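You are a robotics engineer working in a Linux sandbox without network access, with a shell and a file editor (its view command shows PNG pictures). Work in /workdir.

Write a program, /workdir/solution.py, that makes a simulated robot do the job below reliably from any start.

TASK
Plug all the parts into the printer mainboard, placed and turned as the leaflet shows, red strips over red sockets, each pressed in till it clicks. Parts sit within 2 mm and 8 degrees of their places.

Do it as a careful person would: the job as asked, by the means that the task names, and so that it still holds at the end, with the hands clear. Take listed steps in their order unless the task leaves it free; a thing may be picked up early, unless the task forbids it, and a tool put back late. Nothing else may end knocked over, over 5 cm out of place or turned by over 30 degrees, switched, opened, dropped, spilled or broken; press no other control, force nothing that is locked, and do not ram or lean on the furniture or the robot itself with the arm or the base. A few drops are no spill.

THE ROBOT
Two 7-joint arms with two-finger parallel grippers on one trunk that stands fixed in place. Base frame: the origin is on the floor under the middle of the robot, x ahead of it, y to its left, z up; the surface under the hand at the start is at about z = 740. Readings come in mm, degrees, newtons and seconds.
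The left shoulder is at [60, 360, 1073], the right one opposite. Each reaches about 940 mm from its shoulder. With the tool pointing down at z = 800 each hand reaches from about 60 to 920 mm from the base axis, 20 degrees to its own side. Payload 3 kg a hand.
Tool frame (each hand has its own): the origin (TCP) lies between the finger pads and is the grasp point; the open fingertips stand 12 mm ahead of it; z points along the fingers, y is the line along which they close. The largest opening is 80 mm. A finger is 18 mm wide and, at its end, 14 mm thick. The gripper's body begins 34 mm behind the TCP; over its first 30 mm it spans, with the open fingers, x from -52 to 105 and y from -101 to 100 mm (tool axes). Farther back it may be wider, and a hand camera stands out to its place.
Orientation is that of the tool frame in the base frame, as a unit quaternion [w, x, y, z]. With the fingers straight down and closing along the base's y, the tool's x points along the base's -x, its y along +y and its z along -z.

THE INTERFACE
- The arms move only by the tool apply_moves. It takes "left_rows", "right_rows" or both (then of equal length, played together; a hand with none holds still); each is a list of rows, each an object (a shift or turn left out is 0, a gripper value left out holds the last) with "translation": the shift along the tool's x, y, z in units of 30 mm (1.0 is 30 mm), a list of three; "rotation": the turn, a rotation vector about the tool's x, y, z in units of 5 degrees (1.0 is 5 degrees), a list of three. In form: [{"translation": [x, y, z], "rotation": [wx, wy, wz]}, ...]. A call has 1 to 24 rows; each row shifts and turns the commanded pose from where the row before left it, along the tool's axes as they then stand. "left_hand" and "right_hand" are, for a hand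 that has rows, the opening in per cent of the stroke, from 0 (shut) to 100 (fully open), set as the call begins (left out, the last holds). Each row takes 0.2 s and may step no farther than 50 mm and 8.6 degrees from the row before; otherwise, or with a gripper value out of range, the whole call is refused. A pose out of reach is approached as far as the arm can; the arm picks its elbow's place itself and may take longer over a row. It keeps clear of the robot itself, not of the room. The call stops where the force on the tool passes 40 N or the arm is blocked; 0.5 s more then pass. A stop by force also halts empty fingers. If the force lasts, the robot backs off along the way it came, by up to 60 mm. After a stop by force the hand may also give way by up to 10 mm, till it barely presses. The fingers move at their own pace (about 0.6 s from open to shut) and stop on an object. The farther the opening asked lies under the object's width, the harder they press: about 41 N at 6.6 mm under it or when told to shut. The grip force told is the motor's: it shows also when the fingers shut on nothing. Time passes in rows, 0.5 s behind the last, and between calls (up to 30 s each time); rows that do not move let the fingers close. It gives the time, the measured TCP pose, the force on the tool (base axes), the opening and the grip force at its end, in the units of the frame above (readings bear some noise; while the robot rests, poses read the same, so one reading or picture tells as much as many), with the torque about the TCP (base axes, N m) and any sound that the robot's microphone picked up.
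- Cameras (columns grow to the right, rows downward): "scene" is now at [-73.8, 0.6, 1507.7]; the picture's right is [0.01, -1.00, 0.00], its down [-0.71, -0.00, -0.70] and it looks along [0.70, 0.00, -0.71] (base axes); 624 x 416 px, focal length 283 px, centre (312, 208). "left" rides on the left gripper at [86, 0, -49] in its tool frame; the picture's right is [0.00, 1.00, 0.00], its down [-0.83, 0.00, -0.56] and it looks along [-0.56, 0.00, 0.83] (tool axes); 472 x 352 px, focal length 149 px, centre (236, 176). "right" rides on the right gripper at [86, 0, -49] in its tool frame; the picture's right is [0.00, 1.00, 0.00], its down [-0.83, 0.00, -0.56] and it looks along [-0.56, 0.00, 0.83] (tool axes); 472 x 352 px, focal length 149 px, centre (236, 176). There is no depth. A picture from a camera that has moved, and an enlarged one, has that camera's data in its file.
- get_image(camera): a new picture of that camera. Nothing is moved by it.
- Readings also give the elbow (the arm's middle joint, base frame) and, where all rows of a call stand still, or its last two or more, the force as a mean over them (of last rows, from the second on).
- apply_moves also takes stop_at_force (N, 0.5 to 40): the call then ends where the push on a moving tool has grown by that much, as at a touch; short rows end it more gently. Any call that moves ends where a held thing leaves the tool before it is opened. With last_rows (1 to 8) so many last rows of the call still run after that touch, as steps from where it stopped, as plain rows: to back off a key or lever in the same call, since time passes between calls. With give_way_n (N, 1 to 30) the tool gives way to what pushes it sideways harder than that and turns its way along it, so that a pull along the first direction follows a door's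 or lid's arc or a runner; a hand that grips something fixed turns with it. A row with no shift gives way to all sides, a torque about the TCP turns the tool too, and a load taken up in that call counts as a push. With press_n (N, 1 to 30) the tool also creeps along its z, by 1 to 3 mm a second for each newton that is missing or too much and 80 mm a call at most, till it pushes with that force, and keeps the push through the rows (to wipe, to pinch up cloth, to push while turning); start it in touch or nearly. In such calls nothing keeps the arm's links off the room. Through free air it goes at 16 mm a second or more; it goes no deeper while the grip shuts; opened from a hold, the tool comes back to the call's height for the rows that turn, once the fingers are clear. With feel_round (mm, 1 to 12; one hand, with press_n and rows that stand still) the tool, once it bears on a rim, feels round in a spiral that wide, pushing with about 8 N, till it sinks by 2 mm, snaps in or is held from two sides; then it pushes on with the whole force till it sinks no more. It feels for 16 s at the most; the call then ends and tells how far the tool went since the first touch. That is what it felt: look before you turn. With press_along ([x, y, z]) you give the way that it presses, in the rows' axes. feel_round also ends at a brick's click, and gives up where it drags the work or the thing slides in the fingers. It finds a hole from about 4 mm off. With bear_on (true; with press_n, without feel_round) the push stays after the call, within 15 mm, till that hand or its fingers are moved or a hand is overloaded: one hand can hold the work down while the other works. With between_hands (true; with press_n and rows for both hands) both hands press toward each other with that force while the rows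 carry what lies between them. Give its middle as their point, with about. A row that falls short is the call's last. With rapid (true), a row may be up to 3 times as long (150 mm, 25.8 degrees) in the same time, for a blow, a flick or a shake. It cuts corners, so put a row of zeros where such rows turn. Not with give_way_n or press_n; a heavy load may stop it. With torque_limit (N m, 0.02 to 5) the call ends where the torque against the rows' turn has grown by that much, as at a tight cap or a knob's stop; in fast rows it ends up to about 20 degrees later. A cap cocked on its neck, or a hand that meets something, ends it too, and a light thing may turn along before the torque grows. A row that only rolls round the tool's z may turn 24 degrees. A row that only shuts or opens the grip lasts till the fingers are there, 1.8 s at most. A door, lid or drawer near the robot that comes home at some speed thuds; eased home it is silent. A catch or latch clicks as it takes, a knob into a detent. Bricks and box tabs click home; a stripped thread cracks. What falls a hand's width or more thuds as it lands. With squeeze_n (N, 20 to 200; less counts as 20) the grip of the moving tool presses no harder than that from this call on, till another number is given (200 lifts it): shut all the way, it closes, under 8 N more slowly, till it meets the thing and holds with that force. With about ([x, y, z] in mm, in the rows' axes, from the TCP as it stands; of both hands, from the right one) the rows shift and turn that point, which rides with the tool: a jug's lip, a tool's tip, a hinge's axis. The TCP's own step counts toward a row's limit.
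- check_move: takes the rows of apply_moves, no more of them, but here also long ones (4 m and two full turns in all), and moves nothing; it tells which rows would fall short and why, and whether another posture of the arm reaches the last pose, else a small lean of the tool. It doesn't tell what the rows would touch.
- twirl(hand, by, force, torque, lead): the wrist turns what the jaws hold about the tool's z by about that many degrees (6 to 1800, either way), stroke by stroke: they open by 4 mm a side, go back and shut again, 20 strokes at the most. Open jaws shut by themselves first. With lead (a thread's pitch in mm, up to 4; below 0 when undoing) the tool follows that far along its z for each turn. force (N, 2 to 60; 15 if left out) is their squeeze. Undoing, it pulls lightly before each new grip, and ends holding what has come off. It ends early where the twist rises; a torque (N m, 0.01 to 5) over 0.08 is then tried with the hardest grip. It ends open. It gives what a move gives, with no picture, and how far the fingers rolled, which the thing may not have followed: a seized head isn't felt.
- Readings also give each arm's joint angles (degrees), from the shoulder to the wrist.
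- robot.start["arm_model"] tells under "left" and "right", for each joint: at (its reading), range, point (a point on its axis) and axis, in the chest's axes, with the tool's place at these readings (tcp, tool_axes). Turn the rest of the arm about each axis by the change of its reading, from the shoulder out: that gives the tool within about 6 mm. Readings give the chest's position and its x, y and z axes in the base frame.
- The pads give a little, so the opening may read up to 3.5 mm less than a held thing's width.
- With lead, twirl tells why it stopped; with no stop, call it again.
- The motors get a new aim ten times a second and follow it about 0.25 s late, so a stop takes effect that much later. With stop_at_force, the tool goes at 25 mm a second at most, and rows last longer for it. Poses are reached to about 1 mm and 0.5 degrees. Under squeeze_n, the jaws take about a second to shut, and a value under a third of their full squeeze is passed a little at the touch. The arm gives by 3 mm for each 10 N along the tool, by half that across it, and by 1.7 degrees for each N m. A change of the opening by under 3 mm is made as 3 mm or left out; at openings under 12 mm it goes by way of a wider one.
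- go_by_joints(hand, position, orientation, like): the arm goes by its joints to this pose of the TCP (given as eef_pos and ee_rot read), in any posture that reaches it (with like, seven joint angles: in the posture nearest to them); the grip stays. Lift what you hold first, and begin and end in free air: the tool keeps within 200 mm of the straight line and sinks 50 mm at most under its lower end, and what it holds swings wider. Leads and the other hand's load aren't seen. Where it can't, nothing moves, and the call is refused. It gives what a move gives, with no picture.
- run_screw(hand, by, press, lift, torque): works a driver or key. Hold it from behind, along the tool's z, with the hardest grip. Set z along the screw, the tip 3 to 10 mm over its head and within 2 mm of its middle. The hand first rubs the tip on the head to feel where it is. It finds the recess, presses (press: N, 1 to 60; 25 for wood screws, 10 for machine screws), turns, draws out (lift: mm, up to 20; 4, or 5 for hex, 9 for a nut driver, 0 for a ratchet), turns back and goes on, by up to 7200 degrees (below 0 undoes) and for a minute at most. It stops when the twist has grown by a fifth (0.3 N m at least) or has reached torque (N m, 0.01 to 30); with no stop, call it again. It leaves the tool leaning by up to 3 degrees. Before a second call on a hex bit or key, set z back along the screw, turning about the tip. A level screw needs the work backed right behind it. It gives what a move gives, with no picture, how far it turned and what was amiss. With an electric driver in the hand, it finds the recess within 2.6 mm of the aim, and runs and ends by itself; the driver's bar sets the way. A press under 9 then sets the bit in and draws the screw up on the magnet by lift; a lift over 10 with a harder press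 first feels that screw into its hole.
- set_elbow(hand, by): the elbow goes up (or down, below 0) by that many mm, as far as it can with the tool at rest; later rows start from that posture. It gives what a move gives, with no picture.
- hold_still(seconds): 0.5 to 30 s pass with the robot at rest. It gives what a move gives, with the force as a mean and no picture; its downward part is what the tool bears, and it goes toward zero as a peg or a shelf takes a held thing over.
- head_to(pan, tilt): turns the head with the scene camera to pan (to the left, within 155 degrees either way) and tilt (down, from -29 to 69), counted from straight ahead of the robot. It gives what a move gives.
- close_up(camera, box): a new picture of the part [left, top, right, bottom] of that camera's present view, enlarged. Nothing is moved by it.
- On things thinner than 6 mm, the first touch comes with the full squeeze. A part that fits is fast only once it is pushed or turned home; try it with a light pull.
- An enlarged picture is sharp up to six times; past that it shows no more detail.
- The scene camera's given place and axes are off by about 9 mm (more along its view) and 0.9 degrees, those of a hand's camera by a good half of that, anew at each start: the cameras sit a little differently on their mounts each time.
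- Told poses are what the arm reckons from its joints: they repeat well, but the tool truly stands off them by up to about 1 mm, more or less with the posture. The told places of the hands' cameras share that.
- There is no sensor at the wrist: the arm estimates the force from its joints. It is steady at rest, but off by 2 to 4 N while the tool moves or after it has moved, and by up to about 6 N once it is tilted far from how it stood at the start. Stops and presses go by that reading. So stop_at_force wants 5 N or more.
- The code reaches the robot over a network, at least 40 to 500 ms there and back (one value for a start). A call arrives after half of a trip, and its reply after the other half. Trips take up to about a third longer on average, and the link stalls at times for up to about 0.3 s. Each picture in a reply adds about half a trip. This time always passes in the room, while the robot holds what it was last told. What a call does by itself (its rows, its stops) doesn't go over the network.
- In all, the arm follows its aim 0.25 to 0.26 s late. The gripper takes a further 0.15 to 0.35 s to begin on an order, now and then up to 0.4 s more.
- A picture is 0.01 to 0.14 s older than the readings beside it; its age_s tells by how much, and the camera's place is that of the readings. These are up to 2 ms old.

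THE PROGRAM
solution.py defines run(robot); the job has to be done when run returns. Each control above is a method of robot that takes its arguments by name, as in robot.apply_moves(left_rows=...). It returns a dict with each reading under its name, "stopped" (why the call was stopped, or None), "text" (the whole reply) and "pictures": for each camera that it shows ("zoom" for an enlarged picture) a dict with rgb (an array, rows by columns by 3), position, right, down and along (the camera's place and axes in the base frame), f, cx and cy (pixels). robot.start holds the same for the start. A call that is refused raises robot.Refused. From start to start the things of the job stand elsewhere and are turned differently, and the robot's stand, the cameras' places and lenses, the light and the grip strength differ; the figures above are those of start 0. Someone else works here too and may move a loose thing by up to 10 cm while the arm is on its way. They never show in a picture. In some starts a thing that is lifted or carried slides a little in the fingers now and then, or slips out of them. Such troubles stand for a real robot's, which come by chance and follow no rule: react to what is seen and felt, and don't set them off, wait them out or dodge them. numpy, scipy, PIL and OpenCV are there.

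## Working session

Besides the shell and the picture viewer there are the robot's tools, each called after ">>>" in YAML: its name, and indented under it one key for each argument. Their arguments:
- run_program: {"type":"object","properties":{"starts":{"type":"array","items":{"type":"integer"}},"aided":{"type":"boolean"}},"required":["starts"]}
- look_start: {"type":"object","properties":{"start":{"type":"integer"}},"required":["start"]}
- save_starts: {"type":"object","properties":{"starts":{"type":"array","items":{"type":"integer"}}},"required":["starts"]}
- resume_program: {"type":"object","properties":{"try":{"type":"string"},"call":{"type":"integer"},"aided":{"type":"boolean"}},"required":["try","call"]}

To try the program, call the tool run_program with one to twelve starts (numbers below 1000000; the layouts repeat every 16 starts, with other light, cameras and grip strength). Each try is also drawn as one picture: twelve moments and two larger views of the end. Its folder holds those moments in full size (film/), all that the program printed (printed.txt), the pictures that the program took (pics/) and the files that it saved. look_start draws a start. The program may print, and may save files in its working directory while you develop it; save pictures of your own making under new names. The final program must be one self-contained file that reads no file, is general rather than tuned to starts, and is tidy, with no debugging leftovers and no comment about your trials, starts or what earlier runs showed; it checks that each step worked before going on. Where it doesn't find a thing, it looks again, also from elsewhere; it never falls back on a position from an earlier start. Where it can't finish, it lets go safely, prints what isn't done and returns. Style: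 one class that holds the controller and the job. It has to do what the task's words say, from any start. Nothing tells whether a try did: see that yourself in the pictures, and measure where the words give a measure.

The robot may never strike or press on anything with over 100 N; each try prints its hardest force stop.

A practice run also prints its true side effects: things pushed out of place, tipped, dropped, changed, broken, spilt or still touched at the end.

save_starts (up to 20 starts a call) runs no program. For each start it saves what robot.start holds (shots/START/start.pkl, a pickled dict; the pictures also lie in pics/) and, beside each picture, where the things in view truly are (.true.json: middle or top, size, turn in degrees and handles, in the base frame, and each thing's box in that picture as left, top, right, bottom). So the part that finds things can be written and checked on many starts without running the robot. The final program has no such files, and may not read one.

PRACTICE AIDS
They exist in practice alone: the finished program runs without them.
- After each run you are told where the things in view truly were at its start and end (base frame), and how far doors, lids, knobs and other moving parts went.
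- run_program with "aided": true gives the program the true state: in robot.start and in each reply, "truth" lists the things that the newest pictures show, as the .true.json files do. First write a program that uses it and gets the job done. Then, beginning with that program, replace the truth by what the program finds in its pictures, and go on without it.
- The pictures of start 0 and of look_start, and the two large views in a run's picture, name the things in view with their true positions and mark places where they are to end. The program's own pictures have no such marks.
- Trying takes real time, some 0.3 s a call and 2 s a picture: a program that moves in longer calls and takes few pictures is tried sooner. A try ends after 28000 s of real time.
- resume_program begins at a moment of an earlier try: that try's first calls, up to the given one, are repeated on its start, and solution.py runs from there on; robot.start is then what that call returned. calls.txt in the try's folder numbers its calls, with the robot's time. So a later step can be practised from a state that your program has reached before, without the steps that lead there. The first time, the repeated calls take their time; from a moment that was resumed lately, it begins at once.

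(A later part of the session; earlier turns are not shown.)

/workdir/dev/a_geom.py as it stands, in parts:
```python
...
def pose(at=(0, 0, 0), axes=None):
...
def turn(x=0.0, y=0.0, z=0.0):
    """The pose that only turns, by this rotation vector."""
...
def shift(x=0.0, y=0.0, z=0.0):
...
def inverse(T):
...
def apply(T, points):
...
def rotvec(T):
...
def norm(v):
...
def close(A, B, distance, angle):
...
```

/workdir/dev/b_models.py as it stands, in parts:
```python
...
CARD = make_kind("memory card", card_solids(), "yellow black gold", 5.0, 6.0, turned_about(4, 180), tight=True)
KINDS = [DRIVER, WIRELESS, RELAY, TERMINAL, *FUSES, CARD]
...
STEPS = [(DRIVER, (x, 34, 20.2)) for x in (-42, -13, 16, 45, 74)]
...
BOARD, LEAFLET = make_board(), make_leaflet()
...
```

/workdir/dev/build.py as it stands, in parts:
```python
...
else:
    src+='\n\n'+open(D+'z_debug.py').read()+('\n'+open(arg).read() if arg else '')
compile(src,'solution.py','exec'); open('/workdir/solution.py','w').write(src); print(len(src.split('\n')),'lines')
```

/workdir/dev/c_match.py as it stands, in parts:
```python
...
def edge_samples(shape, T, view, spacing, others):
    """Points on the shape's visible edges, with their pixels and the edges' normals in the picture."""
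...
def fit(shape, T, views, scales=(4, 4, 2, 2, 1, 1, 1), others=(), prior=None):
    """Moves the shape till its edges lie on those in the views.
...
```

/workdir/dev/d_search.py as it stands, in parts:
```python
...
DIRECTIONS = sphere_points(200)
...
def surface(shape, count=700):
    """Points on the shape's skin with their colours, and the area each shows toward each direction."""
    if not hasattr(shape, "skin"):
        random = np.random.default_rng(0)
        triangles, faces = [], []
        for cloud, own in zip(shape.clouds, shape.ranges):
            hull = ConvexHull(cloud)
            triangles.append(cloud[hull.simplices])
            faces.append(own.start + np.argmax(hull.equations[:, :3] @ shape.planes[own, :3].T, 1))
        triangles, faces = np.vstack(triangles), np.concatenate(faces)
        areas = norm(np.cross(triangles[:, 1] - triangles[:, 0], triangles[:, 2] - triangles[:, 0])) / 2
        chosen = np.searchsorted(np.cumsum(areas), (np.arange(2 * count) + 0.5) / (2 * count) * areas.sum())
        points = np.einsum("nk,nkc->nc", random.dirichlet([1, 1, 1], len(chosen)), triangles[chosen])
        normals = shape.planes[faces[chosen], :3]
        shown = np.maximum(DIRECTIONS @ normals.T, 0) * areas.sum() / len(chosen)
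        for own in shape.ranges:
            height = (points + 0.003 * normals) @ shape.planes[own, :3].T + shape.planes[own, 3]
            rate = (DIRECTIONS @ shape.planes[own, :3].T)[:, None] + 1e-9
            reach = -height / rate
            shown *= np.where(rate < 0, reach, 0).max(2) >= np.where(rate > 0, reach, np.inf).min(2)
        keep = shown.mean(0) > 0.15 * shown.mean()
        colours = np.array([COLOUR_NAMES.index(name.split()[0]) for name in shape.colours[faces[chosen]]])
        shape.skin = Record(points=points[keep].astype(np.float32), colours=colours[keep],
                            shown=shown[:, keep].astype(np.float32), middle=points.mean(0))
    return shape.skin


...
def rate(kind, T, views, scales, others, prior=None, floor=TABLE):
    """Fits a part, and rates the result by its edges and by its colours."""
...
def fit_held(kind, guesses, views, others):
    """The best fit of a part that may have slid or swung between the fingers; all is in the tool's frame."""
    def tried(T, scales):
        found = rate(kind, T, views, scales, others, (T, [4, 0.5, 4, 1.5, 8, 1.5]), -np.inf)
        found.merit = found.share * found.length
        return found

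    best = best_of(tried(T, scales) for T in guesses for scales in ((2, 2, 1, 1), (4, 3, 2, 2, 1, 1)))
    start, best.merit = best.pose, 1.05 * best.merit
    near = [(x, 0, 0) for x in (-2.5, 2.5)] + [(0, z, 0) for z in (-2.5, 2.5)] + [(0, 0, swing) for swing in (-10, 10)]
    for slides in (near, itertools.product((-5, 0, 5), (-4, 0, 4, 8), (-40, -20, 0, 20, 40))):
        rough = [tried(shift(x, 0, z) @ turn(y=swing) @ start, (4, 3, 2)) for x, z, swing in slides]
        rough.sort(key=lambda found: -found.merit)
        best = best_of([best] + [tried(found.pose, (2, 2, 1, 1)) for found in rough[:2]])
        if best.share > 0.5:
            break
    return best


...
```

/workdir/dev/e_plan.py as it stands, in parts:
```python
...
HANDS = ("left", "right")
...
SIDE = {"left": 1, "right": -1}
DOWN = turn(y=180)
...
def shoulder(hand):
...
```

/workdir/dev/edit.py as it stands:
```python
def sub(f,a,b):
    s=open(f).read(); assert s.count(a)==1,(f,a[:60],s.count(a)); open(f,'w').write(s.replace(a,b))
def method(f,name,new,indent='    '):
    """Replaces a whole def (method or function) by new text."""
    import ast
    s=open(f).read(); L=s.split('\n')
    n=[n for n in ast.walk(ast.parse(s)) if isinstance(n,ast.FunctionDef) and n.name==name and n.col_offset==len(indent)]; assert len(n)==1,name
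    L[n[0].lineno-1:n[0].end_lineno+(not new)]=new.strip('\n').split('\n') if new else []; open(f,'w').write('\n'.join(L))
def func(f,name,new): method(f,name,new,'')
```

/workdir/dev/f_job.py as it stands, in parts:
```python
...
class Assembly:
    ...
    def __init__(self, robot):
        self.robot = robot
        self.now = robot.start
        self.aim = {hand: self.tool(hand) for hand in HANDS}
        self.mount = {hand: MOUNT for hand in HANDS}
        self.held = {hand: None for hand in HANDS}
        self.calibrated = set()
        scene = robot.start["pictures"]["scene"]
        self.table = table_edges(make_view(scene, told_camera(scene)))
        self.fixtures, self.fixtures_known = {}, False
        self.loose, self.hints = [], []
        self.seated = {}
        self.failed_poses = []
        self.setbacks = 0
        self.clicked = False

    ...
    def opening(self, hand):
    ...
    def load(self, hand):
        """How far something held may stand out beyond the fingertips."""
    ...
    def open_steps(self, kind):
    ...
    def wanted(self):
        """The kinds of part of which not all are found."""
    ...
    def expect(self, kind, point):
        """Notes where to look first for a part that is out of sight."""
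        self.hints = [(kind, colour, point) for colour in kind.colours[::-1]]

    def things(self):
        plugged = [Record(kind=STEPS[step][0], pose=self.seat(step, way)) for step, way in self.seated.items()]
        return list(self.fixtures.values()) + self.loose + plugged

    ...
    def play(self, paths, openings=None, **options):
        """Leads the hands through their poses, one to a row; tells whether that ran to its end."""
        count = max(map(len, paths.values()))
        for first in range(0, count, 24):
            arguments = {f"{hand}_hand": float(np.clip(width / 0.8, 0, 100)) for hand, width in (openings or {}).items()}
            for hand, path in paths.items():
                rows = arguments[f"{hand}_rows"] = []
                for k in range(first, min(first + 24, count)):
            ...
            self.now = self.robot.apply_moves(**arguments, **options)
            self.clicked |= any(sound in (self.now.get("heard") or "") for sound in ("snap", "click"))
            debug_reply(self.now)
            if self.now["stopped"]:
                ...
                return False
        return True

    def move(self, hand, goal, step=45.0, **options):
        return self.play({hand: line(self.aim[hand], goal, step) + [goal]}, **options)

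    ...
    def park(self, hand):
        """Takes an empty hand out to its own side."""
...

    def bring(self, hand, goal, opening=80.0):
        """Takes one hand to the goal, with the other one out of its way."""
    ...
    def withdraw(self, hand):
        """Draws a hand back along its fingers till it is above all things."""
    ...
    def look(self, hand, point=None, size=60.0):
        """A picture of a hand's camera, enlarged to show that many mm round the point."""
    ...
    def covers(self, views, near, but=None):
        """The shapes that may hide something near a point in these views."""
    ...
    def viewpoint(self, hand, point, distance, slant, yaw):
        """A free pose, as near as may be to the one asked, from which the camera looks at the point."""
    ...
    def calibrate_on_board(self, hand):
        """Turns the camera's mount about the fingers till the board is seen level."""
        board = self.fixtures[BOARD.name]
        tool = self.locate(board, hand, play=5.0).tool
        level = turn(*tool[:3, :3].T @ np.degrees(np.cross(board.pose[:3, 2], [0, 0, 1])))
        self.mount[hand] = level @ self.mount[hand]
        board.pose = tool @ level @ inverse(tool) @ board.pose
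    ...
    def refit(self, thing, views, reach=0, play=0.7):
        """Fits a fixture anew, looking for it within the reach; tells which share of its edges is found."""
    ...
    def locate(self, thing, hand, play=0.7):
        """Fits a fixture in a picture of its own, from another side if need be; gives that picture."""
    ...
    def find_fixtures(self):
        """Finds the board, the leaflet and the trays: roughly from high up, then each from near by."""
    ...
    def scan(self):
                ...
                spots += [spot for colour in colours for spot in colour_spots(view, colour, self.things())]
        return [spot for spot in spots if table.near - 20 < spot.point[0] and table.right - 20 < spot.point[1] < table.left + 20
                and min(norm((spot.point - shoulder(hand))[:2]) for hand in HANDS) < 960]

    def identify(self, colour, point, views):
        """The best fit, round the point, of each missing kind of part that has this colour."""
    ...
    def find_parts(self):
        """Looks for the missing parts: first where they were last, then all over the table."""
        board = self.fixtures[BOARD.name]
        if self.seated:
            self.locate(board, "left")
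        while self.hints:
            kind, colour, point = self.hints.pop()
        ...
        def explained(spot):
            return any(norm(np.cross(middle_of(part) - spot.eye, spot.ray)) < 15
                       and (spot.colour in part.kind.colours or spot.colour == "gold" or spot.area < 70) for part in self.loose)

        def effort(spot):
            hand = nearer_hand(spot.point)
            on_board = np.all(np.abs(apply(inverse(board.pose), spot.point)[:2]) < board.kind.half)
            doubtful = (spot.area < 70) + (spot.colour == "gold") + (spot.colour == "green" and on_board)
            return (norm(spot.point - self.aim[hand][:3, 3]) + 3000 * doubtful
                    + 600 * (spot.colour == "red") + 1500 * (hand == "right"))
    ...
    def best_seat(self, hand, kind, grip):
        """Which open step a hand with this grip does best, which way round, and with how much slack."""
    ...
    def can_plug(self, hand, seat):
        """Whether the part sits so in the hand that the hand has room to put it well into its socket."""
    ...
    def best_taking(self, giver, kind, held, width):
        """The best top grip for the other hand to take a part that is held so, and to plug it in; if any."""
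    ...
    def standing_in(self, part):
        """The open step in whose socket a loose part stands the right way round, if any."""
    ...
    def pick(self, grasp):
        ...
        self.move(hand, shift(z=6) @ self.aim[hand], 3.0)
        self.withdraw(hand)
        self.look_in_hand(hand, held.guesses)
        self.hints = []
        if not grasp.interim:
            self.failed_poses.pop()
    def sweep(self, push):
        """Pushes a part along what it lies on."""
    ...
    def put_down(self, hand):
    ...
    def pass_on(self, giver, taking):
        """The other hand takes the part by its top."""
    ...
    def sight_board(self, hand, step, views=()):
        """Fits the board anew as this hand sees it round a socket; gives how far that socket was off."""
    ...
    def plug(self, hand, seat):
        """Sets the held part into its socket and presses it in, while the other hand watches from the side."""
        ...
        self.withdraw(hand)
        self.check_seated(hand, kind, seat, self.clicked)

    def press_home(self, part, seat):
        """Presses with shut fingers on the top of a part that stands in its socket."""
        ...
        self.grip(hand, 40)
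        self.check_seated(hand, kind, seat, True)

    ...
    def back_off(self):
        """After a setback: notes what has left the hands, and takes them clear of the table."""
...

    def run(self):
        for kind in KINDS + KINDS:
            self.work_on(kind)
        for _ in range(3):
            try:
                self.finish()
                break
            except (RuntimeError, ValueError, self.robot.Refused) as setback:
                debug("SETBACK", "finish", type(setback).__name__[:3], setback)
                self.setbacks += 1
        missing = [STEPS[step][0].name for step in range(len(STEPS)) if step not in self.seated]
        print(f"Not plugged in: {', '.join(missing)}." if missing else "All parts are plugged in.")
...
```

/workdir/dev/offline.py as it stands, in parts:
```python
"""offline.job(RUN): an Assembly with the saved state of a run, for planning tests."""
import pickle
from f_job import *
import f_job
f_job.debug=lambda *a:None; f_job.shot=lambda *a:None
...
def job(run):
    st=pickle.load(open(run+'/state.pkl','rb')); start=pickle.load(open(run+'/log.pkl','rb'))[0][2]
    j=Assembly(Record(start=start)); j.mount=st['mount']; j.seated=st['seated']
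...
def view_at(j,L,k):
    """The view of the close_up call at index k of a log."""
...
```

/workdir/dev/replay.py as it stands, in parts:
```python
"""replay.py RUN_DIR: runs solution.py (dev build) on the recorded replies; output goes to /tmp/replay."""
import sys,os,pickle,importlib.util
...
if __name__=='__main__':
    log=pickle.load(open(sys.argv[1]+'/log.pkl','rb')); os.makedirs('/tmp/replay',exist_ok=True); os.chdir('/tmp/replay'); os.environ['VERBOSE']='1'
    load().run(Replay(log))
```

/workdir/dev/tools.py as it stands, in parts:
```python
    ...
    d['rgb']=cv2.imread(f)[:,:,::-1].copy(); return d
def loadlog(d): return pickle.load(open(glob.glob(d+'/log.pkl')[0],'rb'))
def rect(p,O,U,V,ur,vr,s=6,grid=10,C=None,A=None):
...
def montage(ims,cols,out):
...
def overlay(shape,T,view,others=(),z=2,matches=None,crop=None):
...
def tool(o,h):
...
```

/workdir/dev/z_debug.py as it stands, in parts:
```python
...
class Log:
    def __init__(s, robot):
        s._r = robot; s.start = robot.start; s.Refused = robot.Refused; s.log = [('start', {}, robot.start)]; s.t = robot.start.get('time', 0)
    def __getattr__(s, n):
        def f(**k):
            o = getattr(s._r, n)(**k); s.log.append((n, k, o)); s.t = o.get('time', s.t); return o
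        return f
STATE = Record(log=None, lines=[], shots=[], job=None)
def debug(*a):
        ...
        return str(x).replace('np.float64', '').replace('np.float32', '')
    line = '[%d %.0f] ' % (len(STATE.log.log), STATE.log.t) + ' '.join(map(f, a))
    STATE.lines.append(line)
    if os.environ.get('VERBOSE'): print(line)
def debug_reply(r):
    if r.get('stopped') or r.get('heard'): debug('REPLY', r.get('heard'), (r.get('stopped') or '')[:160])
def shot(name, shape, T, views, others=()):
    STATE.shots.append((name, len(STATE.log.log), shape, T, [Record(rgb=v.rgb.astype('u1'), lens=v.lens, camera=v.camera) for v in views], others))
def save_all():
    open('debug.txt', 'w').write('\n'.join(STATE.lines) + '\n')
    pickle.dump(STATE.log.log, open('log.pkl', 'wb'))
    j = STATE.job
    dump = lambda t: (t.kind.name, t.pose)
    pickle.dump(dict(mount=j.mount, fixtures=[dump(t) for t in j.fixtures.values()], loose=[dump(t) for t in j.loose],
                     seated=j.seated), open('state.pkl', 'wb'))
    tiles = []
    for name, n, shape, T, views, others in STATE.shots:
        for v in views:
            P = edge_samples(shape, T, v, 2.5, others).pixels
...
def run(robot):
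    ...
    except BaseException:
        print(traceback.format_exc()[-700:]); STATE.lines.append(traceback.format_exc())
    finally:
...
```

```bash
cd /workdir/dev; cat > t_held.py <<'E'
from tools import *
from offline import *
import d_search
run='../runs/017_start76'; j=job(run); L=loadlog(run); j.seated.pop(12); j.loose=[]
held=inverse(shift(z=17)@DOWN)
for yaw in (0,180):
  held=inverse(shift(z=17)@turn(z=yaw)@DOWN)
  for ko,ks in((1044,1046),(1048,1050)):
    own,side=view_at(j,L,ko-1),view_at(j,L,ks-1); board=j.fixtures['mainboard']
    if (own.tool@held)[:3,1]@board.pose[:3,1]<0: continue
    j.refit(board,[own,view_at(j,L,ko)])
    others=j.covers([own],board.pose[:3,3],board)+[(CARD.shape,own.tool@held)]
    seen=fit(BOARD.shape,board.pose,[side],(4,3,2,2,1,1),others,(board.pose,[3,3,3,.3,.3,.3])); side.camera=board.pose@inverse(seen.pose)@side.camera
    inward=inverse(own.tool); V=[Record(**{**vars(v),'camera':inward@v.camera}) for v in(own,side)]; O=[(s,inward@T) for s,T in j.covers([own],own.tool[:3,3])]
    ims=[]
    for T in (held,shift(3,0,.5)@shift(*apply(held,CARD.middle))@turn(y=39)@shift(*-apply(held,CARD.middle))@held):
        for sc in((2,2,1,1),(4,3,2,2,1,1)):
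            f=rate(CARD,T,V,sc,O,(T,[4,.5,4,1.5,8,1.5]),-np.inf); print(ko,'share %.2f len %.0f col %.0f'%(f.share,f.length,f.colours),(f.pose-held)[:3,3],rotvec(f.pose@inverse(held)))
        ims+=[overlay(CARD.shape,f.pose,v,O,3,crop=130) for v in V]
    f=fit_held(CARD,[held],V,O); print(' ->share %.2f len %.0f col %.0f'%(f.share,f.length,f.colours),(f.pose-held)[:3,3],rotvec(f.pose@inverse(held)))
montage(ims,4,'/tmp/m.png')
E
python3 t_held.py
```

```text
1044 share 0.70 len 78 col 32 [0.59 0.   0.02] [-0.04 -0.13 -0.03]
1044 share 0.46 len 61 col 49 [ 1.78  1.05 -0.  ] [-2.34  1.6  -1.21]
1044 share 0.43 len 28 col -11 [ 5.82  0.07 -0.77] [-0.87 35.79  0.59]
1044 share 0.41 len 27 col -5 [4.63 0.01 0.89] [-0.85 37.58  0.59]
 ->share 0.70 len 78 col 32 [0.59 0.   0.02] [-0.04 -0.13 -0.03]
1048 share 0.41 len 52 col 35 [ 1.52  0.48 -0.05] [-0.51  0.5  -1.8 ]
1048 share 0.37 len 47 col 34 [ 1.27  0.48 -0.23] [-1.09 -0.25 -1.01]
1048 share 0.57 len 51 col -22 [ 5.82  0.54 -0.25] [-1.98 37.71 -0.78]
1048 share 0.58 len 53 col -15 [5.31 0.48 0.41] [-2.11 35.5  -0.78]
 ->share 0.56 len 50 col -28 [ 6.37  0.58 -0.45] [-1.82 39.2  -1.04]
```

```bash
cd /workdir/dev; cat > /tmp/e.py <<'E'
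from edit import *
F='f_job.py'
sub('d_search.py','''    start, best.merit = best.pose, 1.05 * best.merit
    near = [(x, 0, 0) for x in (-2.5, 2.5)] + [(0, z, 0) for z in (-2.5, 2.5)] + [(0, 0, swing) for swing in (-10, 10)]
    for slides in (near, itertools.product((-5, 0, 5), (-4, 0, 4, 8), (-40, -20, 0, 20, 40))):
''','''    start = best.pose
    near = [(x, 0, 0) for x in (-2.5, 2.5)] + [(0, z, 0) for z in (-2.5, 2.5)] + [(0, 0, swing) for swing in (-10, 10)]
    far = itertools.product((-5, 0, 5), (-4, 0, 4, 8), (-40, -20, 0, 20, 40))
    for slides, lead in ((near, 1.05), (far, 1.3)):
        best.merit *= lead
''')
sub(F,'''        self.seated = {}
        self.failed_poses = []
        self.setbacks = 0
''','''        self.seated, self.doubted = {}, set()
        self.failed_poses = []
        self.setbacks, self.clear = 0, True
''')
sub(F,"self.hints = [(kind, colour, point) for colour in kind.colours[::-1]]","self.hints += [(kind, colour, point) for colour in kind.colours[::-1]]")
sub(F,'''    def things(self):''','''    def over(self, name, points, margin=0.0):
        """Whether any of the points lies over this fixture."""
        local = apply(inverse(self.fixtures[name].pose), np.atleast_2d(points))
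        return bool(np.all(np.abs(local[:, :2]) < self.fixtures[name].kind.half + margin, 1).any())

    def things(self):''')
sub(F,'''            self.clicked |= any(sound in (self.now.get("heard") or "") for sound in ("snap", "click"))
''','''            self.listen()
''')
sub(F,'''    def move(self, hand, goal, step=45.0, **options):''','''    def listen(self):
        """Notes a part that clicks home; when one pops out, all those near a hand are in doubt."""
        heard = self.now.get("heard") or ""
        self.clicked |= "snap" in heard or "click" in heard
        if "pop" in heard:
            self.clicked = False
            self.doubted |= {step for step in self.seated for hand in HANDS
                             if norm((self.seat(step) - self.tool(hand))[:2, 3]) < 55}

    def move(self, hand, goal, step=45.0, **options):''')
sub(F,'''        return [spot for spot in spots if table.near - 20 < spot.point[0] and table.right - 20 < spot.point[1] < table.left + 20
                and min(norm((spot.point - shoulder(hand))[:2]) for hand in HANDS) < 960]
''','''        return [spot for spot in spots
                if spot.point[0] > table.near - 20 and table.right - 20 < spot.point[1] < table.left + 20
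                and min(norm((spot.point - shoulder(hand))[:2]) for hand in HANDS) < 960]
''')
sub(F,'''        board = self.fixtures[BOARD.name]
        if self.seated:
            self.locate(board, "left")
        while self.hints:''','''        if self.seated:
            self.locate(self.fixtures[BOARD.name], "left")
        while self.hints:''')
sub(F,'''                       and (spot.colour in part.kind.colours or spot.colour == "gold" or spot.area < 70) for part in self.loose)
''','''                       and (spot.colour in part.kind.colours + ["gold", "black"] or spot.area < 70)
                       for part in self.loose)
''')
sub(F,'''            on_board = np.all(np.abs(apply(inverse(board.pose), spot.point)[:2]) < board.kind.half)
            doubtful = (spot.area < 70) + (spot.colour == "gold") + (spot.colour == "green" and on_board)
''','''            doubtful = (spot.area < 70) + {
                "gold": 1.5, "green": self.over(BOARD.name, spot.point),
                "black": 1 + any(self.over(name, spot.point, 20) for name in self.fixtures)}.get(spot.colour, 0)
''')
method(F,'check_seated','''    def sits(self, hand, step):
        """Whether a step's part is seen in its place, from where the hand stands or else from one of two sides."""
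        kind, way = STEPS[step][0], self.seated[step]
        for yaw in (None, -40, 40):
            if yaw:
                self.bring(hand, self.viewpoint(hand, self.seat(step)[:3, 3], 135, 34, yaw))
            self.sight_board(hand, step)
            seat = self.seat(step, way)
            views = [self.look(hand, apply(seat, kind.middle), 50.0)]
            others = [(shape, T) for shape, T in self.covers(views, seat[:3, 3]) if not close(T, seat, 1, 1)]
            found = rate(kind, seat, views, (3, 2, 2, 1, 1), others, (seat, [1, 1, 1, 1, 1, 2]))
            debug("SITS", kind.name, yaw, found.share, found.length, found.colours, found.merit, (inverse(seat) @ found.pose)[:3, 3], rotvec(inverse(seat) @ found.pose))
            shot("sits", kind.shape, found.pose, views, others)
            if found.share > 0.4 and found.colours > 15 and found.merit > 45 and close(found.pose, seat, 1.5, 6):
                return True
        return False

    def check_seated(self, hand, seat, pressed):
        """Counts a step as done if its part was pressed home and is seen to sit in its place."""
        self.seated[seat.step] = seat.way
        self.doubted.add(seat.step)
        if pressed and self.sits(hand, seat.step):
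            debug("SEATED", STEPS[seat.step][0].name, "[]")
            self.doubted.remove(seat.step)

    def check_all(self):
        """Looks once more at each part in the board."""
        if not self.fixtures_known:
            self.find_fixtures()
        board = self.fixtures[BOARD.name]
        self.locate(board, "left")
        for step in list(self.seated):
            hand = "left" if STEPS[step][1][0] < 10 else "right"
            point = apply(board.pose, (-45 * SIDE[hand], 0, 20))
            if norm(self.aim[hand][:3, 3] - point) > 100:
                self.bring(hand, self.viewpoint(hand, point, 150, 30, 0))
            if not self.sits(hand, step):
                debug("DOUBT", STEPS[step][0].name, step)
                self.doubted.add(step)
''')
sub(F,"self.check_seated(hand, kind, seat, self.clicked)","self.check_seated(hand, seat, self.clicked)")
sub(F,"self.check_seated(hand, kind, seat, True)","self.check_seated(hand, seat, True)")
method(F,'advance','''    def go_on_with(self, hand, kind):
        """Plugs in the part that a hand holds, passes it on, or sets it down to take it anew."""
        held = self.held[hand]
        held.tries += 1
        if held.kind is kind and held.sure and held.tries <= 3:
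            seat = self.best_seat(hand, kind, inverse(held.pose))
            if self.can_plug(hand, seat):
                return self.plug(hand, seat)
            taking = self.best_taking(hand, kind, held.pose, self.opening(hand) + 1)
            if taking:
                return self.pass_on(hand, taking)
        return self.put_down(hand)

    def advance(self, kind):
        """Does the next thing that brings a part of this kind nearer to its socket.

        What has fallen onto the board is taken off first, since it is in the way of the other parts.
        """
        for hand in HANDS:
            if self.held[hand]:
                return self.go_on_with(hand, kind)
        if not self.fixtures_known:
            self.find_fixtures()
        if any(kind is missing for missing in self.wanted()):
            self.find_parts()
        own = [part for part in self.loose if part.kind is kind]
        for part in own:
            if self.standing_in(part):
                return self.press_home(part, self.standing_in(part))
        fallen = [part for part in self.loose if not self.standing_in(part)
                  and self.over(BOARD.name, apply(part.pose, part.kind.shape.corners))]
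        for parts in (fallen, own):
            grasp = max(filter(None, map(self.best_grasp, parts)), key=lambda grasp: grasp.merit, default=None)
            push = next(filter(None, map(self.best_sweep, parts)), None) if not grasp or grasp.merit < 0.5 else None
            if push or grasp:
                return self.sweep(push) if push else self.pick(grasp)
        self.loose = [part for part in self.loose if part.kind is not kind]
        raise RuntimeError(f"no {kind.name} is found that can be taken")
''')
sub(F,'''                self.withdraw(hand)
        for hand in sorted(HANDS, key=lambda hand: -SIDE[hand] * self.tool(hand)[1, 3]):
            self.park(hand)
''','''                self.withdraw(hand)
        self.park_both()
''')
sub(F,'''    def bring(self, hand, goal, opening=80.0):''','''    def park_both(self):
        for hand in sorted(HANDS, key=lambda hand: -SIDE[hand] * self.tool(hand)[1, 3]):
            self.park(hand)

    def bring(self, hand, goal, opening=80.0):''')
method(F,'work_on','''    def attempt(self, action, *arguments):
        """Runs an action, after backing off if the one before went wrong; tells whether it ran to its end."""
        try:
            if not self.clear:
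                self.back_off()
            action(*arguments)
            self.clear = True
        except (RuntimeError, ValueError, self.robot.Refused) as setback:
            debug("SETBACK", action.__name__, type(setback).__name__[:3], setback)
            self.setbacks, self.clear = self.setbacks + 1, False
        return self.clear

    def work(self):
        """Does the open steps in the leaflet's order; a kind of part that goes wrong too often is left for later."""
        patience = {kind.name: 30 + 10 * sum(own is kind for own, _ in STEPS) for kind in KINDS}
        while True:
            while self.doubted and not any(self.held.values()):
                step = self.doubted.pop()
                self.expect(STEPS[step][0], apply(self.seat(step), STEPS[step][0].middle))
                del self.seated[step]
            kind = next((kind for kind in KINDS if self.open_steps(kind) and patience[kind.name] > 0), None)
            if not kind:
                return
            patience[kind.name] -= 1 if self.attempt(self.advance, kind) else 4
''')
method(F,'finish','''    def let_go(self):
        """Sets down what the hands still hold, and takes them clear."""
        for hand in HANDS:
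            if self.held[hand]:
                self.put_down(hand)
        self.park_both()
''')
method(F,'run','''    def run(self):
        for _ in range(3):
            self.work()
            checked = self.attempt(self.let_go) and self.attempt(self.check_all)
            missing = [kind.name for step, (kind, _) in enumerate(STEPS) if step not in self.seated or step in self.doubted]
            if checked and not missing:
                break
        if not any(self.attempt(self.let_go) for _ in range(3)):
            print("The hands aren't clear.")
        print(f"Not plugged in: {', '.join(missing)}." if missing else "All parts are plugged in.")
''')
E
PYTHONPATH=. python3 /tmp/e.py; cat a_geom.py | sed -n 1,130p
```

```text
"""Plugs the loose parts into the printer mainboard in the leaflet's order.

Lengths are in mm and angles in degrees; a pose is a 4x4 matrix.
"""
import itertools
from types import SimpleNamespace as Record

import cv2
import numpy as np
from scipy.ndimage import gaussian_filter1d
from scipy.spatial import ConvexHull
from scipy.spatial.transform import Rotation

# ---------------------------------------------------------------- poses


def pose(at=(0, 0, 0), axes=None):
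    T = np.eye(4)
    T[:3, 3] = at
    if axes is not None:
        T[:3, :3] = axes
    return T


def turn(x=0.0, y=0.0, z=0.0):
    """The pose that only turns, by this rotation vector."""
    return pose(axes=cv2.Rodrigues(np.radians([x, y, z], dtype=float))[0])


def shift(x=0.0, y=0.0, z=0.0):
    return pose((x, y, z))


def inverse(T):
    return pose(-T[:3, :3].T @ T[:3, 3], T[:3, :3].T)


def apply(T, points):
    return np.asarray(points) @ T[:3, :3].T + T[:3, 3]


def rotvec(T):
    return Rotation.from_matrix(T[:3, :3]).as_rotvec(degrees=True)


def norm(v):
    return np.linalg.norm(v, axis=-1)


def unit(v):
    return np.asarray(v) / norm(v)[..., None]


def apart(A, B):
    """Distance and angle between two poses."""
    return norm(A[:3, 3] - B[:3, 3]), norm(rotvec(inverse(A) @ B))


def close(A, B, distance, angle):
    return np.all(np.array(apart(A, B)) < [distance, angle])


def between(A, B, share):
    """The pose that lies this share of the straight way from A to B."""
    axes = A[:3, :3] @ turn(*share * rotvec(inverse(A) @ B))[:3, :3]
    return pose(A[:3, 3] + share * (B[:3, 3] - A[:3, 3]), axes)


def heading(v):
    return np.degrees(np.arctan2(v[1], v[0]))


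def wrap(angle):
    return (angle + 180) % 360 - 180


# ---------------------------------------------------------------- shapes


def box(x, y, z, bevel=0.0):
    """Corners of a box. A span is (low, high), or a width centred on zero."""
    spans = np.array([(-s / 2, s / 2) if np.isscalar(s) else s for s in (x, y, z)], float)
    corners = np.array(list(itertools.product(*spans)))
    if not bevel:
        return corners
    inward = bevel * np.sign(spans.mean(1) - corners)
    return np.vstack([corners + inward * (1 - np.eye(3)[k]) for k in range(3)])


def make_shape(solids, doubt=0.6):
    """A rigid thing made of convex solids, given as (colour, corners) pairs.

    doubt is how much it counts against a pose where a picture doesn't show those colours.
    """
    planes, colours, edges, ranges, clouds = [], [], [], [], []
    corner_count = 0
    for colour, corners in solids:
        hull = ConvexHull(corners)
        _, first, face = np.unique(hull.equations.round(4) + 0.0, axis=0, return_index=True, return_inverse=True)
        face = face.ravel() + len(planes)
        for k, (triangle, neighbours) in enumerate(zip(hull.simplices + corner_count, hull.neighbors)):
            edges += [(triangle[i - 1], triangle[i - 2], face[k], face[n])
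                      for i, n in enumerate(neighbours) if face[k] < face[n]]
        ranges.append(slice(len(planes), len(planes) + len(first)))
        planes += list(hull.equations[first])
        colours += [colour] * len(first)
        clouds.append(np.asarray(corners, float))
        corner_count += len(corners)
    planes = np.array(planes)
    keys = [f"{colour} {normal.round(1) + 0.0}" for colour, normal in zip(colours, planes[:, :3])]
    return Record(planes=planes, colours=np.array(colours), edges=np.array(edges), ranges=ranges, clouds=clouds,
                  corners=np.vstack(clouds), starts=np.cumsum([0] + [len(c) for c in clouds[:-1]]),
                  shades=np.unique(keys, return_inverse=True)[1], doubt=doubt)


def point_cloud(solids, spacing):
    """Points that cover the faces and edges of convex solids."""
    points = []
    for _, corners in solids:
        hull = ConvexHull(corners)
        for a, b in corners[np.unique(np.sort(hull.simplices[:, [0, 1, 1, 2, 2, 0]].reshape(-1, 2)), axis=0)]:
            points.append(np.linspace(a, b, 2 + int(norm(b - a) / spacing)))
        for plane in np.unique(hull.equations.round(4) + 0.0, axis=0):
            axes = np.linalg.svd(plane[None, :3])[2][1:]
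            flat = corners @ axes.T
            grid = np.stack(np.meshgrid(*map(np.arange, flat.min(0), flat.max(0), [spacing] * 2)), -1).reshape(-1, 2)
            grid = grid @ axes - plane[3] * plane[:3]
            points.append(grid[(grid @ hull.equations[:, :3].T + hull.equations[:, 3] < 0.05).all(1)])
    points = np.vstack(points)
    return points[np.unique(np.round(points / [spacing, spacing, spacing / 2] / 0.7), axis=0, return_index=True)[1]]
```

```bash
cd /workdir/dev; cat > /tmp/e.py <<'E'
from edit import *
sub('d_search.py','''            height = (points + 0.003 * normals) @ shape.planes[own, :3].T + shape.planes[own, 3]
            rate = (DIRECTIONS @ shape.planes[own, :3].T)[:, None] + 1e-9
            reach = -height / rate
            shown *= np.where(rate < 0, reach, 0).max(2) >= np.where(rate > 0, reach, np.inf).min(2)
''','''            height = (points + 0.003 * normals) @ shape.planes[own, :3].T + shape.planes[own, 3]
            for row, slope in zip(shown, DIRECTIONS @ shape.planes[own, :3].T + 1e-9):
                row *= (-height[:, slope < 0] / slope[slope < 0]).max(1, initial=0) >= (
                    -height[:, slope > 0] / slope[slope > 0]).min(1)
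''')
sub('f_job.py','''        for step in list(self.seated):
''','''        for step in sorted(self.seated, key=lambda step: STEPS[step][1][0]):
''')
sub('z_debug.py','''s.log = [('start', {}, robot.start)]; s.t = robot.start.get('time', 0)''','''s.n = 0; s.t = robot.start.get('time', 0)
        s.f = open('log.pkl', 'wb'); s.add('start', {}, robot.start)
    def add(s, *entry): pickle.dump(entry, s.f); s.n += 1''')
sub('z_debug.py','s.log.append((n, k, o))','s.add(n, k, o)')
sub('z_debug.py','''(len(STATE.log.log), STATE.log.t)''','''(STATE.log.n, STATE.log.t)''')
sub('z_debug.py','''    STATE.lines.append(line)
''','''    open('debug.txt', 'a').write(line + '\\n')
''')
func('z_debug.py','shot','''def shot(name, shape, T, views, others=()):
    n = STATE.log.n
    for v in views:
        P = edge_samples(shape, T, v, 2.5, others).pixels
        im = v.rgb[:, :, ::-1].astype('u1')
        for u, w in P.round().astype(int): im[w, u] = (255, 0, 255)
        if len(P) and np.ptp(P, axis=0).max() > 260: im = cv2.resize(cv2.copyMakeBorder(im, 60, 60, 0, 0, 0), (260, 260), interpolation=cv2.INTER_AREA); im = cv2.copyMakeBorder(im, 0, 92, 0, 212, 0); P = np.array([[0, 0]])
        c = np.clip(((P.min(0) + P.max(0)) / 2 if len(P) else np.array([236, 176])).astype(int), 130, [342, 222])
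        im = np.ascontiguousarray(im[c[1] - 130:c[1] + 130, c[0] - 130:c[0] + 130][::-1, ::-1])
        cv2.putText(im, '%d %s' % (n, name), (2, 12), 0, .45, (0, 0, 0), 3); cv2.putText(im, '%d %s' % (n, name), (2, 12), 0, .45, (255, 255, 255), 1)
        os.makedirs('shots', exist_ok=True); STATE.shots += 1; cv2.imwrite('shots/%04d_%03d.jpg' % (n, STATE.shots), im, [1, 92])
''')
func('z_debug.py','save_all','''def save_all():
    STATE.log.f.close(); j = STATE.job
    dump = lambda t: (t.kind.name, t.pose)
    pickle.dump(dict(mount=j.mount, fixtures=[dump(t) for t in j.fixtures.values()], loose=[dump(t) for t in j.loose],
                     seated=j.seated), open('state.pkl', 'wb'))
    import resource; debug('MEMORY', resource.getrusage(resource.RUSAGE_SELF).ru_maxrss // 1024, 'cpu', time.process_time())
''')
sub('z_debug.py','lines=[], shots=[]','shots=0')
sub('z_debug.py','STATE.lines.append(traceback.format_exc())','debug(traceback.format_exc())')
sub('tools.py','''def loadlog(d): return pickle.load(open(glob.glob(d+'/log.pkl')[0],'rb'))''','''def loadlog(d,most=10**9):
    f=open(d+'/log.pkl','rb'); L=[pickle.load(f)]
    if isinstance(L[0],list): return L[0]
    try:
        while len(L)<most: L.append(pickle.load(f))
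    except (EOFError,pickle.UnpicklingError): pass
    return L''')
sub('offline.py','''start=pickle.load(open(run+'/log.pkl','rb'))[0][2]''','''start=loadlog(run,1)[0][2]''')
sub('offline.py','import pickle\n','import pickle\nfrom tools import loadlog\n')
sub('replay.py','''log=pickle.load(open(sys.argv[1]+'/log.pkl','rb'));''','''from tools import loadlog; log=loadlog(sys.argv[1]);''')
E
PYTHONPATH=. python3 /tmp/e.py; cat > shots.py <<'E'
"""shots.py RUN from to: montage of the fit overlays between these calls -> /tmp/m.png"""
import sys; from tools import *
F=[f for f in sorted(glob.glob(sys.argv[1]+'/shots/*.jpg')) if int(sys.argv[2])<=int(f[-12:-8])<=int(sys.argv[3])][:24]
montage([cv2.imread(f) for f in F],6,'/tmp/m.png')
E
cat > exp_empty.py <<'E'
def experiment(j):
    j.find_fixtures(); board=j.fixtures[BOARD.name]
    for step in sorted(range(13), key=lambda step: STEPS[step][1][0]):
        j.seated={step:0}
        hand = "left" if STEPS[step][1][0] < 10 else "right"
        j.bring(hand, j.viewpoint(hand, apply(board.pose, (-45 * SIDE[hand], 0, 20)), 150, 30, 0))
        j.sits(hand, step)
    j.seated={}; j.find_parts()
E
cd ..; python3 dev/build.py dev/exp_empty.py
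```

```text
2016 lines
```

>>> run_program:
  starts: [76,74,70,77]

```text
start 76: the program ran to its end; ended at 331 s after 216 calls; force stops 0; side effects: none; picture: runs/018_start76/film.png
truly, at the start (base frame, mm): printer mainboard middle [619.0, 164.0, 752.0], turned -91.0 degrees; stepper driver middle [873.0, -82.0, 747.0], turned 163.0 degrees; stepper driver middle [713.0, -90.0, 757.0], turned 90.0 degrees; stepper driver middle [490.0, 10.0, 747.0], turned -151.0 degrees; stepper driver middle [823.0, -151.0, 747.0], turned 73.0 degrees; stepper driver middle [637.0, -90.0, 757.0], turned -90.0 degrees; wireless module middle [560.0, -64.0, 747.0], turned -148.0 degrees; heater relay middle [522.0, 485.0, 748.0], turned -142.0 degrees; memory card middle [635.0, 328.0, 760.0], turned -90.0 degrees; terminal block middle [538.0, 376.0, 746.0], turned 65.0 degrees; terminal block middle [565.0, 499.0, 746.0], turned -89.0 degrees; blade fuse middle [732.0, 562.0, 742.0], turned -92.0 degrees; blade fuse middle [677.0, 421.0, 756.0], turned -90.0 degrees; blade fuse middle [748.0, 296.0, 751.0], turned -136.0 degrees; driver tray middle [675.0, -90.0, 746.0], turned -90.0 degrees; fuse tray middle [675.0, 390.0, 748.0], turned -90.0 degrees
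truly, at the end (base frame, mm): printer mainboard middle [619.0, 164.0, 752.0], turned -91.0 degrees; stepper driver middle [873.0, -82.0, 747.0], turned 163.0 degrees; stepper driver middle [713.0, -90.0, 757.0], turned 90.0 degrees; stepper driver middle [490.0, 10.0, 747.0], turned -151.0 degrees; stepper driver middle [823.0, -151.0, 747.0], turned 73.0 degrees; stepper driver middle [637.0, -90.0, 757.0], turned -90.0 degrees; wireless module middle [560.0, -64.0, 747.0], turned -148.0 degrees; heater relay middle [522.0, 485.0, 748.0], turned -142.0 degrees; memory card middle [635.0, 328.0, 760.0], turned -90.0 degrees; terminal block middle [538.0, 376.0, 746.0], turned 65.0 degrees; terminal block middle [565.0, 499.0, 746.0], turned -89.0 degrees; blade fuse middle [677.0, 421.0, 756.0], turned -90.0 degrees; driver tray middle [675.0, -90.0, 746.0], turned -90.0 degrees; fuse tray middle [675.0, 390.0, 748.0], turned -90.0 degrees; leaflet middle [910.0, 169.0, 873.0], turned -99.0 degrees

start 74: the program ran to its end; ended at 311 s after 220 calls; force stops 0; side effects: none; picture: runs/018_start74/film.png
truly, at the start (base frame, mm): printer mainboard middle [698.0, 42.0, 752.0], turned -94.0 degrees; stepper driver middle [583.0, -66.0, 747.0], turned -121.0 degrees; stepper driver middle [763.0, -190.0, 757.0], turned 90.0 degrees; stepper driver middle [727.0, -246.0, 751.0], turned -69.0 degrees; stepper driver middle [824.0, 118.0, 747.0], turned 170.0 degrees; stepper driver middle [687.0, -190.0, 757.0], turned -90.0 degrees; wireless module middle [804.0, -42.0, 747.0], turned -109.0 degrees; heater relay middle [778.0, 260.0, 752.0], turned -100.0 degrees; memory card middle [685.0, 228.0, 760.0], turned -90.0 degrees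; terminal block middle [727.0, 463.0, 746.0], turned 4.0 degrees; terminal block middle [716.0, 362.0, 750.0], turned -83.0 degrees; blade fuse middle [530.0, 416.0, 742.0], turned 151.0 degrees; blade fuse middle [727.0, 321.0, 756.0], turned -90.0 degrees; blade fuse middle [618.0, 411.0, 742.0], turned -143.0 degrees; fuse tray middle [725.0, 290.0, 748.0], turned -90.0 degrees; driver tray middle [725.0, -190.0, 746.0], turned -90.0 degrees
truly, at the end (base frame, mm): printer mainboard middle [698.0, 42.0, 752.0], turned -94.0 degrees; stepper driver middle [583.0, -66.0, 747.0], turned -121.0 degrees; stepper driver middle [763.0, -190.0, 757.0], turned 90.0 degrees; stepper driver middle [727.0, -246.0, 751.0], turned -69.0 degrees; stepper driver middle [824.0, 118.0, 747.0], turned 170.0 degrees; stepper driver middle [687.0, -190.0, 757.0], turned -90.0 degrees; wireless module middle [804.0, -42.0, 747.0], turned -109.0 degrees; heater relay middle [778.0, 260.0, 752.0], turned -100.0 degrees; memory card middle [685.0, 228.0, 760.0], turned -90.0 degrees; terminal block middle [727.0, 463.0, 746.0], turned 4.0 degrees; terminal block middle [716.0, 362.0, 750.0], turned -83.0 degrees; blade fuse middle [530.0, 416.0, 742.0], turned 151.0 degrees; blade fuse middle [727.0, 321.0, 756.0], turned -90.0 degrees; blade fuse middle [618.0, 411.0, 742.0], turned -143.0 degrees; driver tray middle [725.0, -190.0, 746.0], turned -90.0 degrees; fuse tray middle [725.0, 290.0, 748.0], turned -90.0 degrees

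start 70: the program ran to its end; ended at 309 s after 230 calls; force stops 0; side effects: none; picture: runs/018_start70/film.png
truly, at the start (base frame, mm): printer mainboard middle [632.0, 38.0, 752.0], turned -89.0 degrees; stepper driver middle [811.0, -313.0, 747.0], turned -88.0 degrees; stepper driver middle [713.0, -190.0, 757.0], turned 90.0 degrees; stepper driver middle [485.0, -197.0, 747.0], turned 173.0 degrees; stepper driver middle [683.0, -267.0, 751.0], turned 24.0 degrees; stepper driver middle [637.0, -190.0, 757.0], turned -90.0 degrees; wireless module middle [432.0, 35.0, 747.0], turned -176.0 degrees; heater relay middle [661.0, 164.0, 748.0], turned -5.0 degrees; memory card middle [635.0, 228.0, 760.0], turned -90.0 degrees; terminal block middle [913.0, 317.0, 746.0], turned -119.0 degrees; terminal block middle [734.0, 477.0, 746.0], turned -13.0 degrees; blade fuse middle [484.0, 233.0, 742.0], turned -91.0 degrees; blade fuse middle [677.0, 321.0, 756.0], turned -90.0 degrees; blade fuse middle [466.0, 161.0, 742.0], turned 77.0 degrees; fuse tray middle [675.0, 290.0, 748.0], turned -90.0 degrees; driver tray middle [675.0, -190.0, 746.0], turned -90.0 degrees
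truly, at the end (base frame, mm): printer mainboard middle [632.0, 38.0, 752.0], turned -89.0 degrees; stepper driver middle [811.0, -313.0, 747.0], turned -88.0 degrees; stepper driver middle [713.0, -190.0, 757.0], turned 90.0 degrees; stepper driver middle [485.0, -197.0, 747.0], turned 173.0 degrees; stepper driver middle [683.0, -267.0, 751.0], turned 24.0 degrees; stepper driver middle [637.0, -190.0, 757.0], turned -90.0 degrees; wireless module middle [432.0, 35.0, 747.0], turned -176.0 degrees; heater relay middle [661.0, 164.0, 748.0], turned -5.0 degrees; memory card middle [635.0, 228.0, 760.0], turned -90.0 degrees; terminal block middle [913.0, 317.0, 746.0], turned -119.0 degrees; terminal block middle [734.0, 477.0, 746.0], turned -13.0 degrees; blade fuse middle [484.0, 233.0, 742.0], turned -91.0 degrees; blade fuse middle [466.0, 161.0, 742.0], turned 77.0 degrees; fuse tray middle [675.0, 290.0, 748.0], turned -90.0 degrees; leaflet middle [927.0, 15.0, 873.0], turned -91.0 degrees; driver tray middle [675.0, -190.0, 746.0], turned -90.0 degrees

start 77: the program ran to its end; ended at 276 s after 220 calls; force stops 0; side effects: none; picture: runs/018_start77/film.png
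truly, at the start (base frame, mm): printer mainboard middle [600.0, 0.0, 752.0], turned -90.0 degrees; stepper driver middle [694.0, -110.0, 747.0], turned -124.0 degrees; stepper driver middle [663.0, -240.0, 757.0], turned 90.0 degrees; stepper driver middle [466.0, -61.0, 747.0], turned 65.0 degrees; stepper driver middle [731.0, -307.0, 747.0], turned 96.0 degrees; stepper driver middle [587.0, -240.0, 757.0], turned -90.0 degrees; wireless module middle [545.0, -330.0, 749.0], turned 20.0 degrees; heater relay middle [561.0, 132.0, 748.0], turned -25.0 degrees; memory card middle [583.0, 180.0, 760.0], turned -94.0 degrees; terminal block middle [606.0, 125.0, 746.0], turned -86.0 degrees; terminal block middle [722.0, 242.0, 750.0], turned 43.0 degrees; blade fuse middle [428.0, 271.0, 742.0], turned 158.0 degrees; blade fuse middle [631.0, 270.0, 756.0], turned -94.0 degrees; blade fuse middle [566.0, 337.0, 751.0], turned 176.0 degrees; fuse tray middle [627.0, 239.0, 748.0], turned -94.0 degrees; driver tray middle [625.0, -240.0, 746.0], turned -90.0 degrees
truly, at the end (base frame, mm): printer mainboard middle [600.0, 0.0, 752.0], turned -90.0 degrees; stepper driver middle [694.0, -110.0, 747.0], turned -124.0 degrees; stepper driver middle [663.0, -240.0, 757.0], turned 90.0 degrees; stepper driver middle [466.0, -61.0, 747.0], turned 65.0 degrees; stepper driver middle [731.0, -307.0, 747.0], turned 96.0 degrees; stepper driver middle [587.0, -240.0, 757.0], turned -90.0 degrees; wireless module middle [545.0, -330.0, 749.0], turned 20.0 degrees; heater relay middle [561.0, 132.0, 748.0], turned -25.0 degrees; memory card middle [583.0, 180.0, 760.0], turned -94.0 degrees; terminal block middle [606.0, 125.0, 746.0], turned -86.0 degrees; terminal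 block middle [722.0, 242.0, 750.0], turned 43.0 degrees; blade fuse middle [428.0, 271.0, 742.0], turned 158.0 degrees; blade fuse middle [631.0, 270.0, 756.0], turned -94.0 degrees; blade fuse middle [566.0, 337.0, 751.0], turned 176.0 degrees; driver tray middle [625.0, -240.0, 746.0], turned -90.0 degrees; fuse tray middle [627.0, 239.0, 748.0], turned -94.0 degrees
```

```bash
cd /workdir; grep -h MEMORY runs/018*/debug.txt; cat > dev/sits.py <<'E'
import sys,re,glob,collections,numpy as np
D=collections.defaultdict(list)
for f in glob.glob('/workdir/runs/%s_*/debug.txt'%sys.argv[1]):
    for l in open(f):
        m=re.match(r'\[(\d+) \d+\] SITS ([a-z ]+) (None|-?40) (\S+) (\S+) (\S+) (\S+) \[(.*?)\] \[(.*?)\]',l)
        if m: D[m[2]].append([*map(float,m.groups()[3:7]),np.linalg.norm(np.array(m[8].split(),float)),np.linalg.norm(np.array(m[9].split(),float))])
np.set_printoptions(precision=2,suppress=True,linewidth=200)
print('share length colours merit dist angle')
for k,v in D.items():
    v=np.array(v); print('%-16s'%k,len(v),'min',v.min(0)[:4],'median',np.median(v,0),'max',v.max(0))
E
python3 dev/sits.py 018; python3 dev/shots.py runs/018_start74 20 100
```

```text
[231 309] MEMORY 271 cpu 38.71
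[221 311] MEMORY 271 cpu 44.15
[217 330] MEMORY 270 cpu 41.31
[221 276] MEMORY 278 cpu 39.74
share length colours merit dist angle
terminal block   24 min [   0.1    16.91 -186.7     1.7 ] median [   0.21   42.5  -165.69    8.82    0.82    0.26] max [  0.4   81.03 -95.58  29.11   1.64   1.07]
yellow fuse      12 min [   0.14   10.08 -114.66    1.57] median [  0.29  26.44 -88.94   7.59   0.78   0.23] max [  0.43  47.4  -85.45  19.82   1.8    0.77]
stepper driver   60 min [   0.11   33.87 -162.94    3.93] median [  0.16  51.59 -83.72   8.88   0.45   0.31] max [  0.27  74.83 -30.01  16.84   1.56   1.61]
blue fuse        12 min [   0.13   10.18 -115.01    1.3 ] median [  0.33  25.55 -95.61   8.41   0.82   0.44] max [  0.52  49.7  -85.82  21.92   2.     1.11]
red fuse         12 min [   0.15   12.04 -115.43    1.87] median [  0.28  20.68 -92.08   5.42   0.68   0.21] max [  0.33  40.34 -85.95  13.39   1.23   0.62]
heater relay     12 min [   0.07   11.04 -271.36    0.77] median [   0.15   24.7  -266.3     3.56    0.36    0.21] max [   0.25   40.26 -247.41    9.74    0.62    0.39]
memory card      12 min [   0.05    2.95 -276.61    0.16] median [  0.22  13.5  -28.91   2.92   0.31   0.22] max [ 0.31 36.43 61.45 18.04  0.86  0.86]
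wireless module  12 min [   0.17   69.86 -393.81   11.73] median [   0.28  106.55 -335.42   33.48    2.14    0.4 ] max [   0.33  145.8  -297.62   46.08    2.59    1.22]
```

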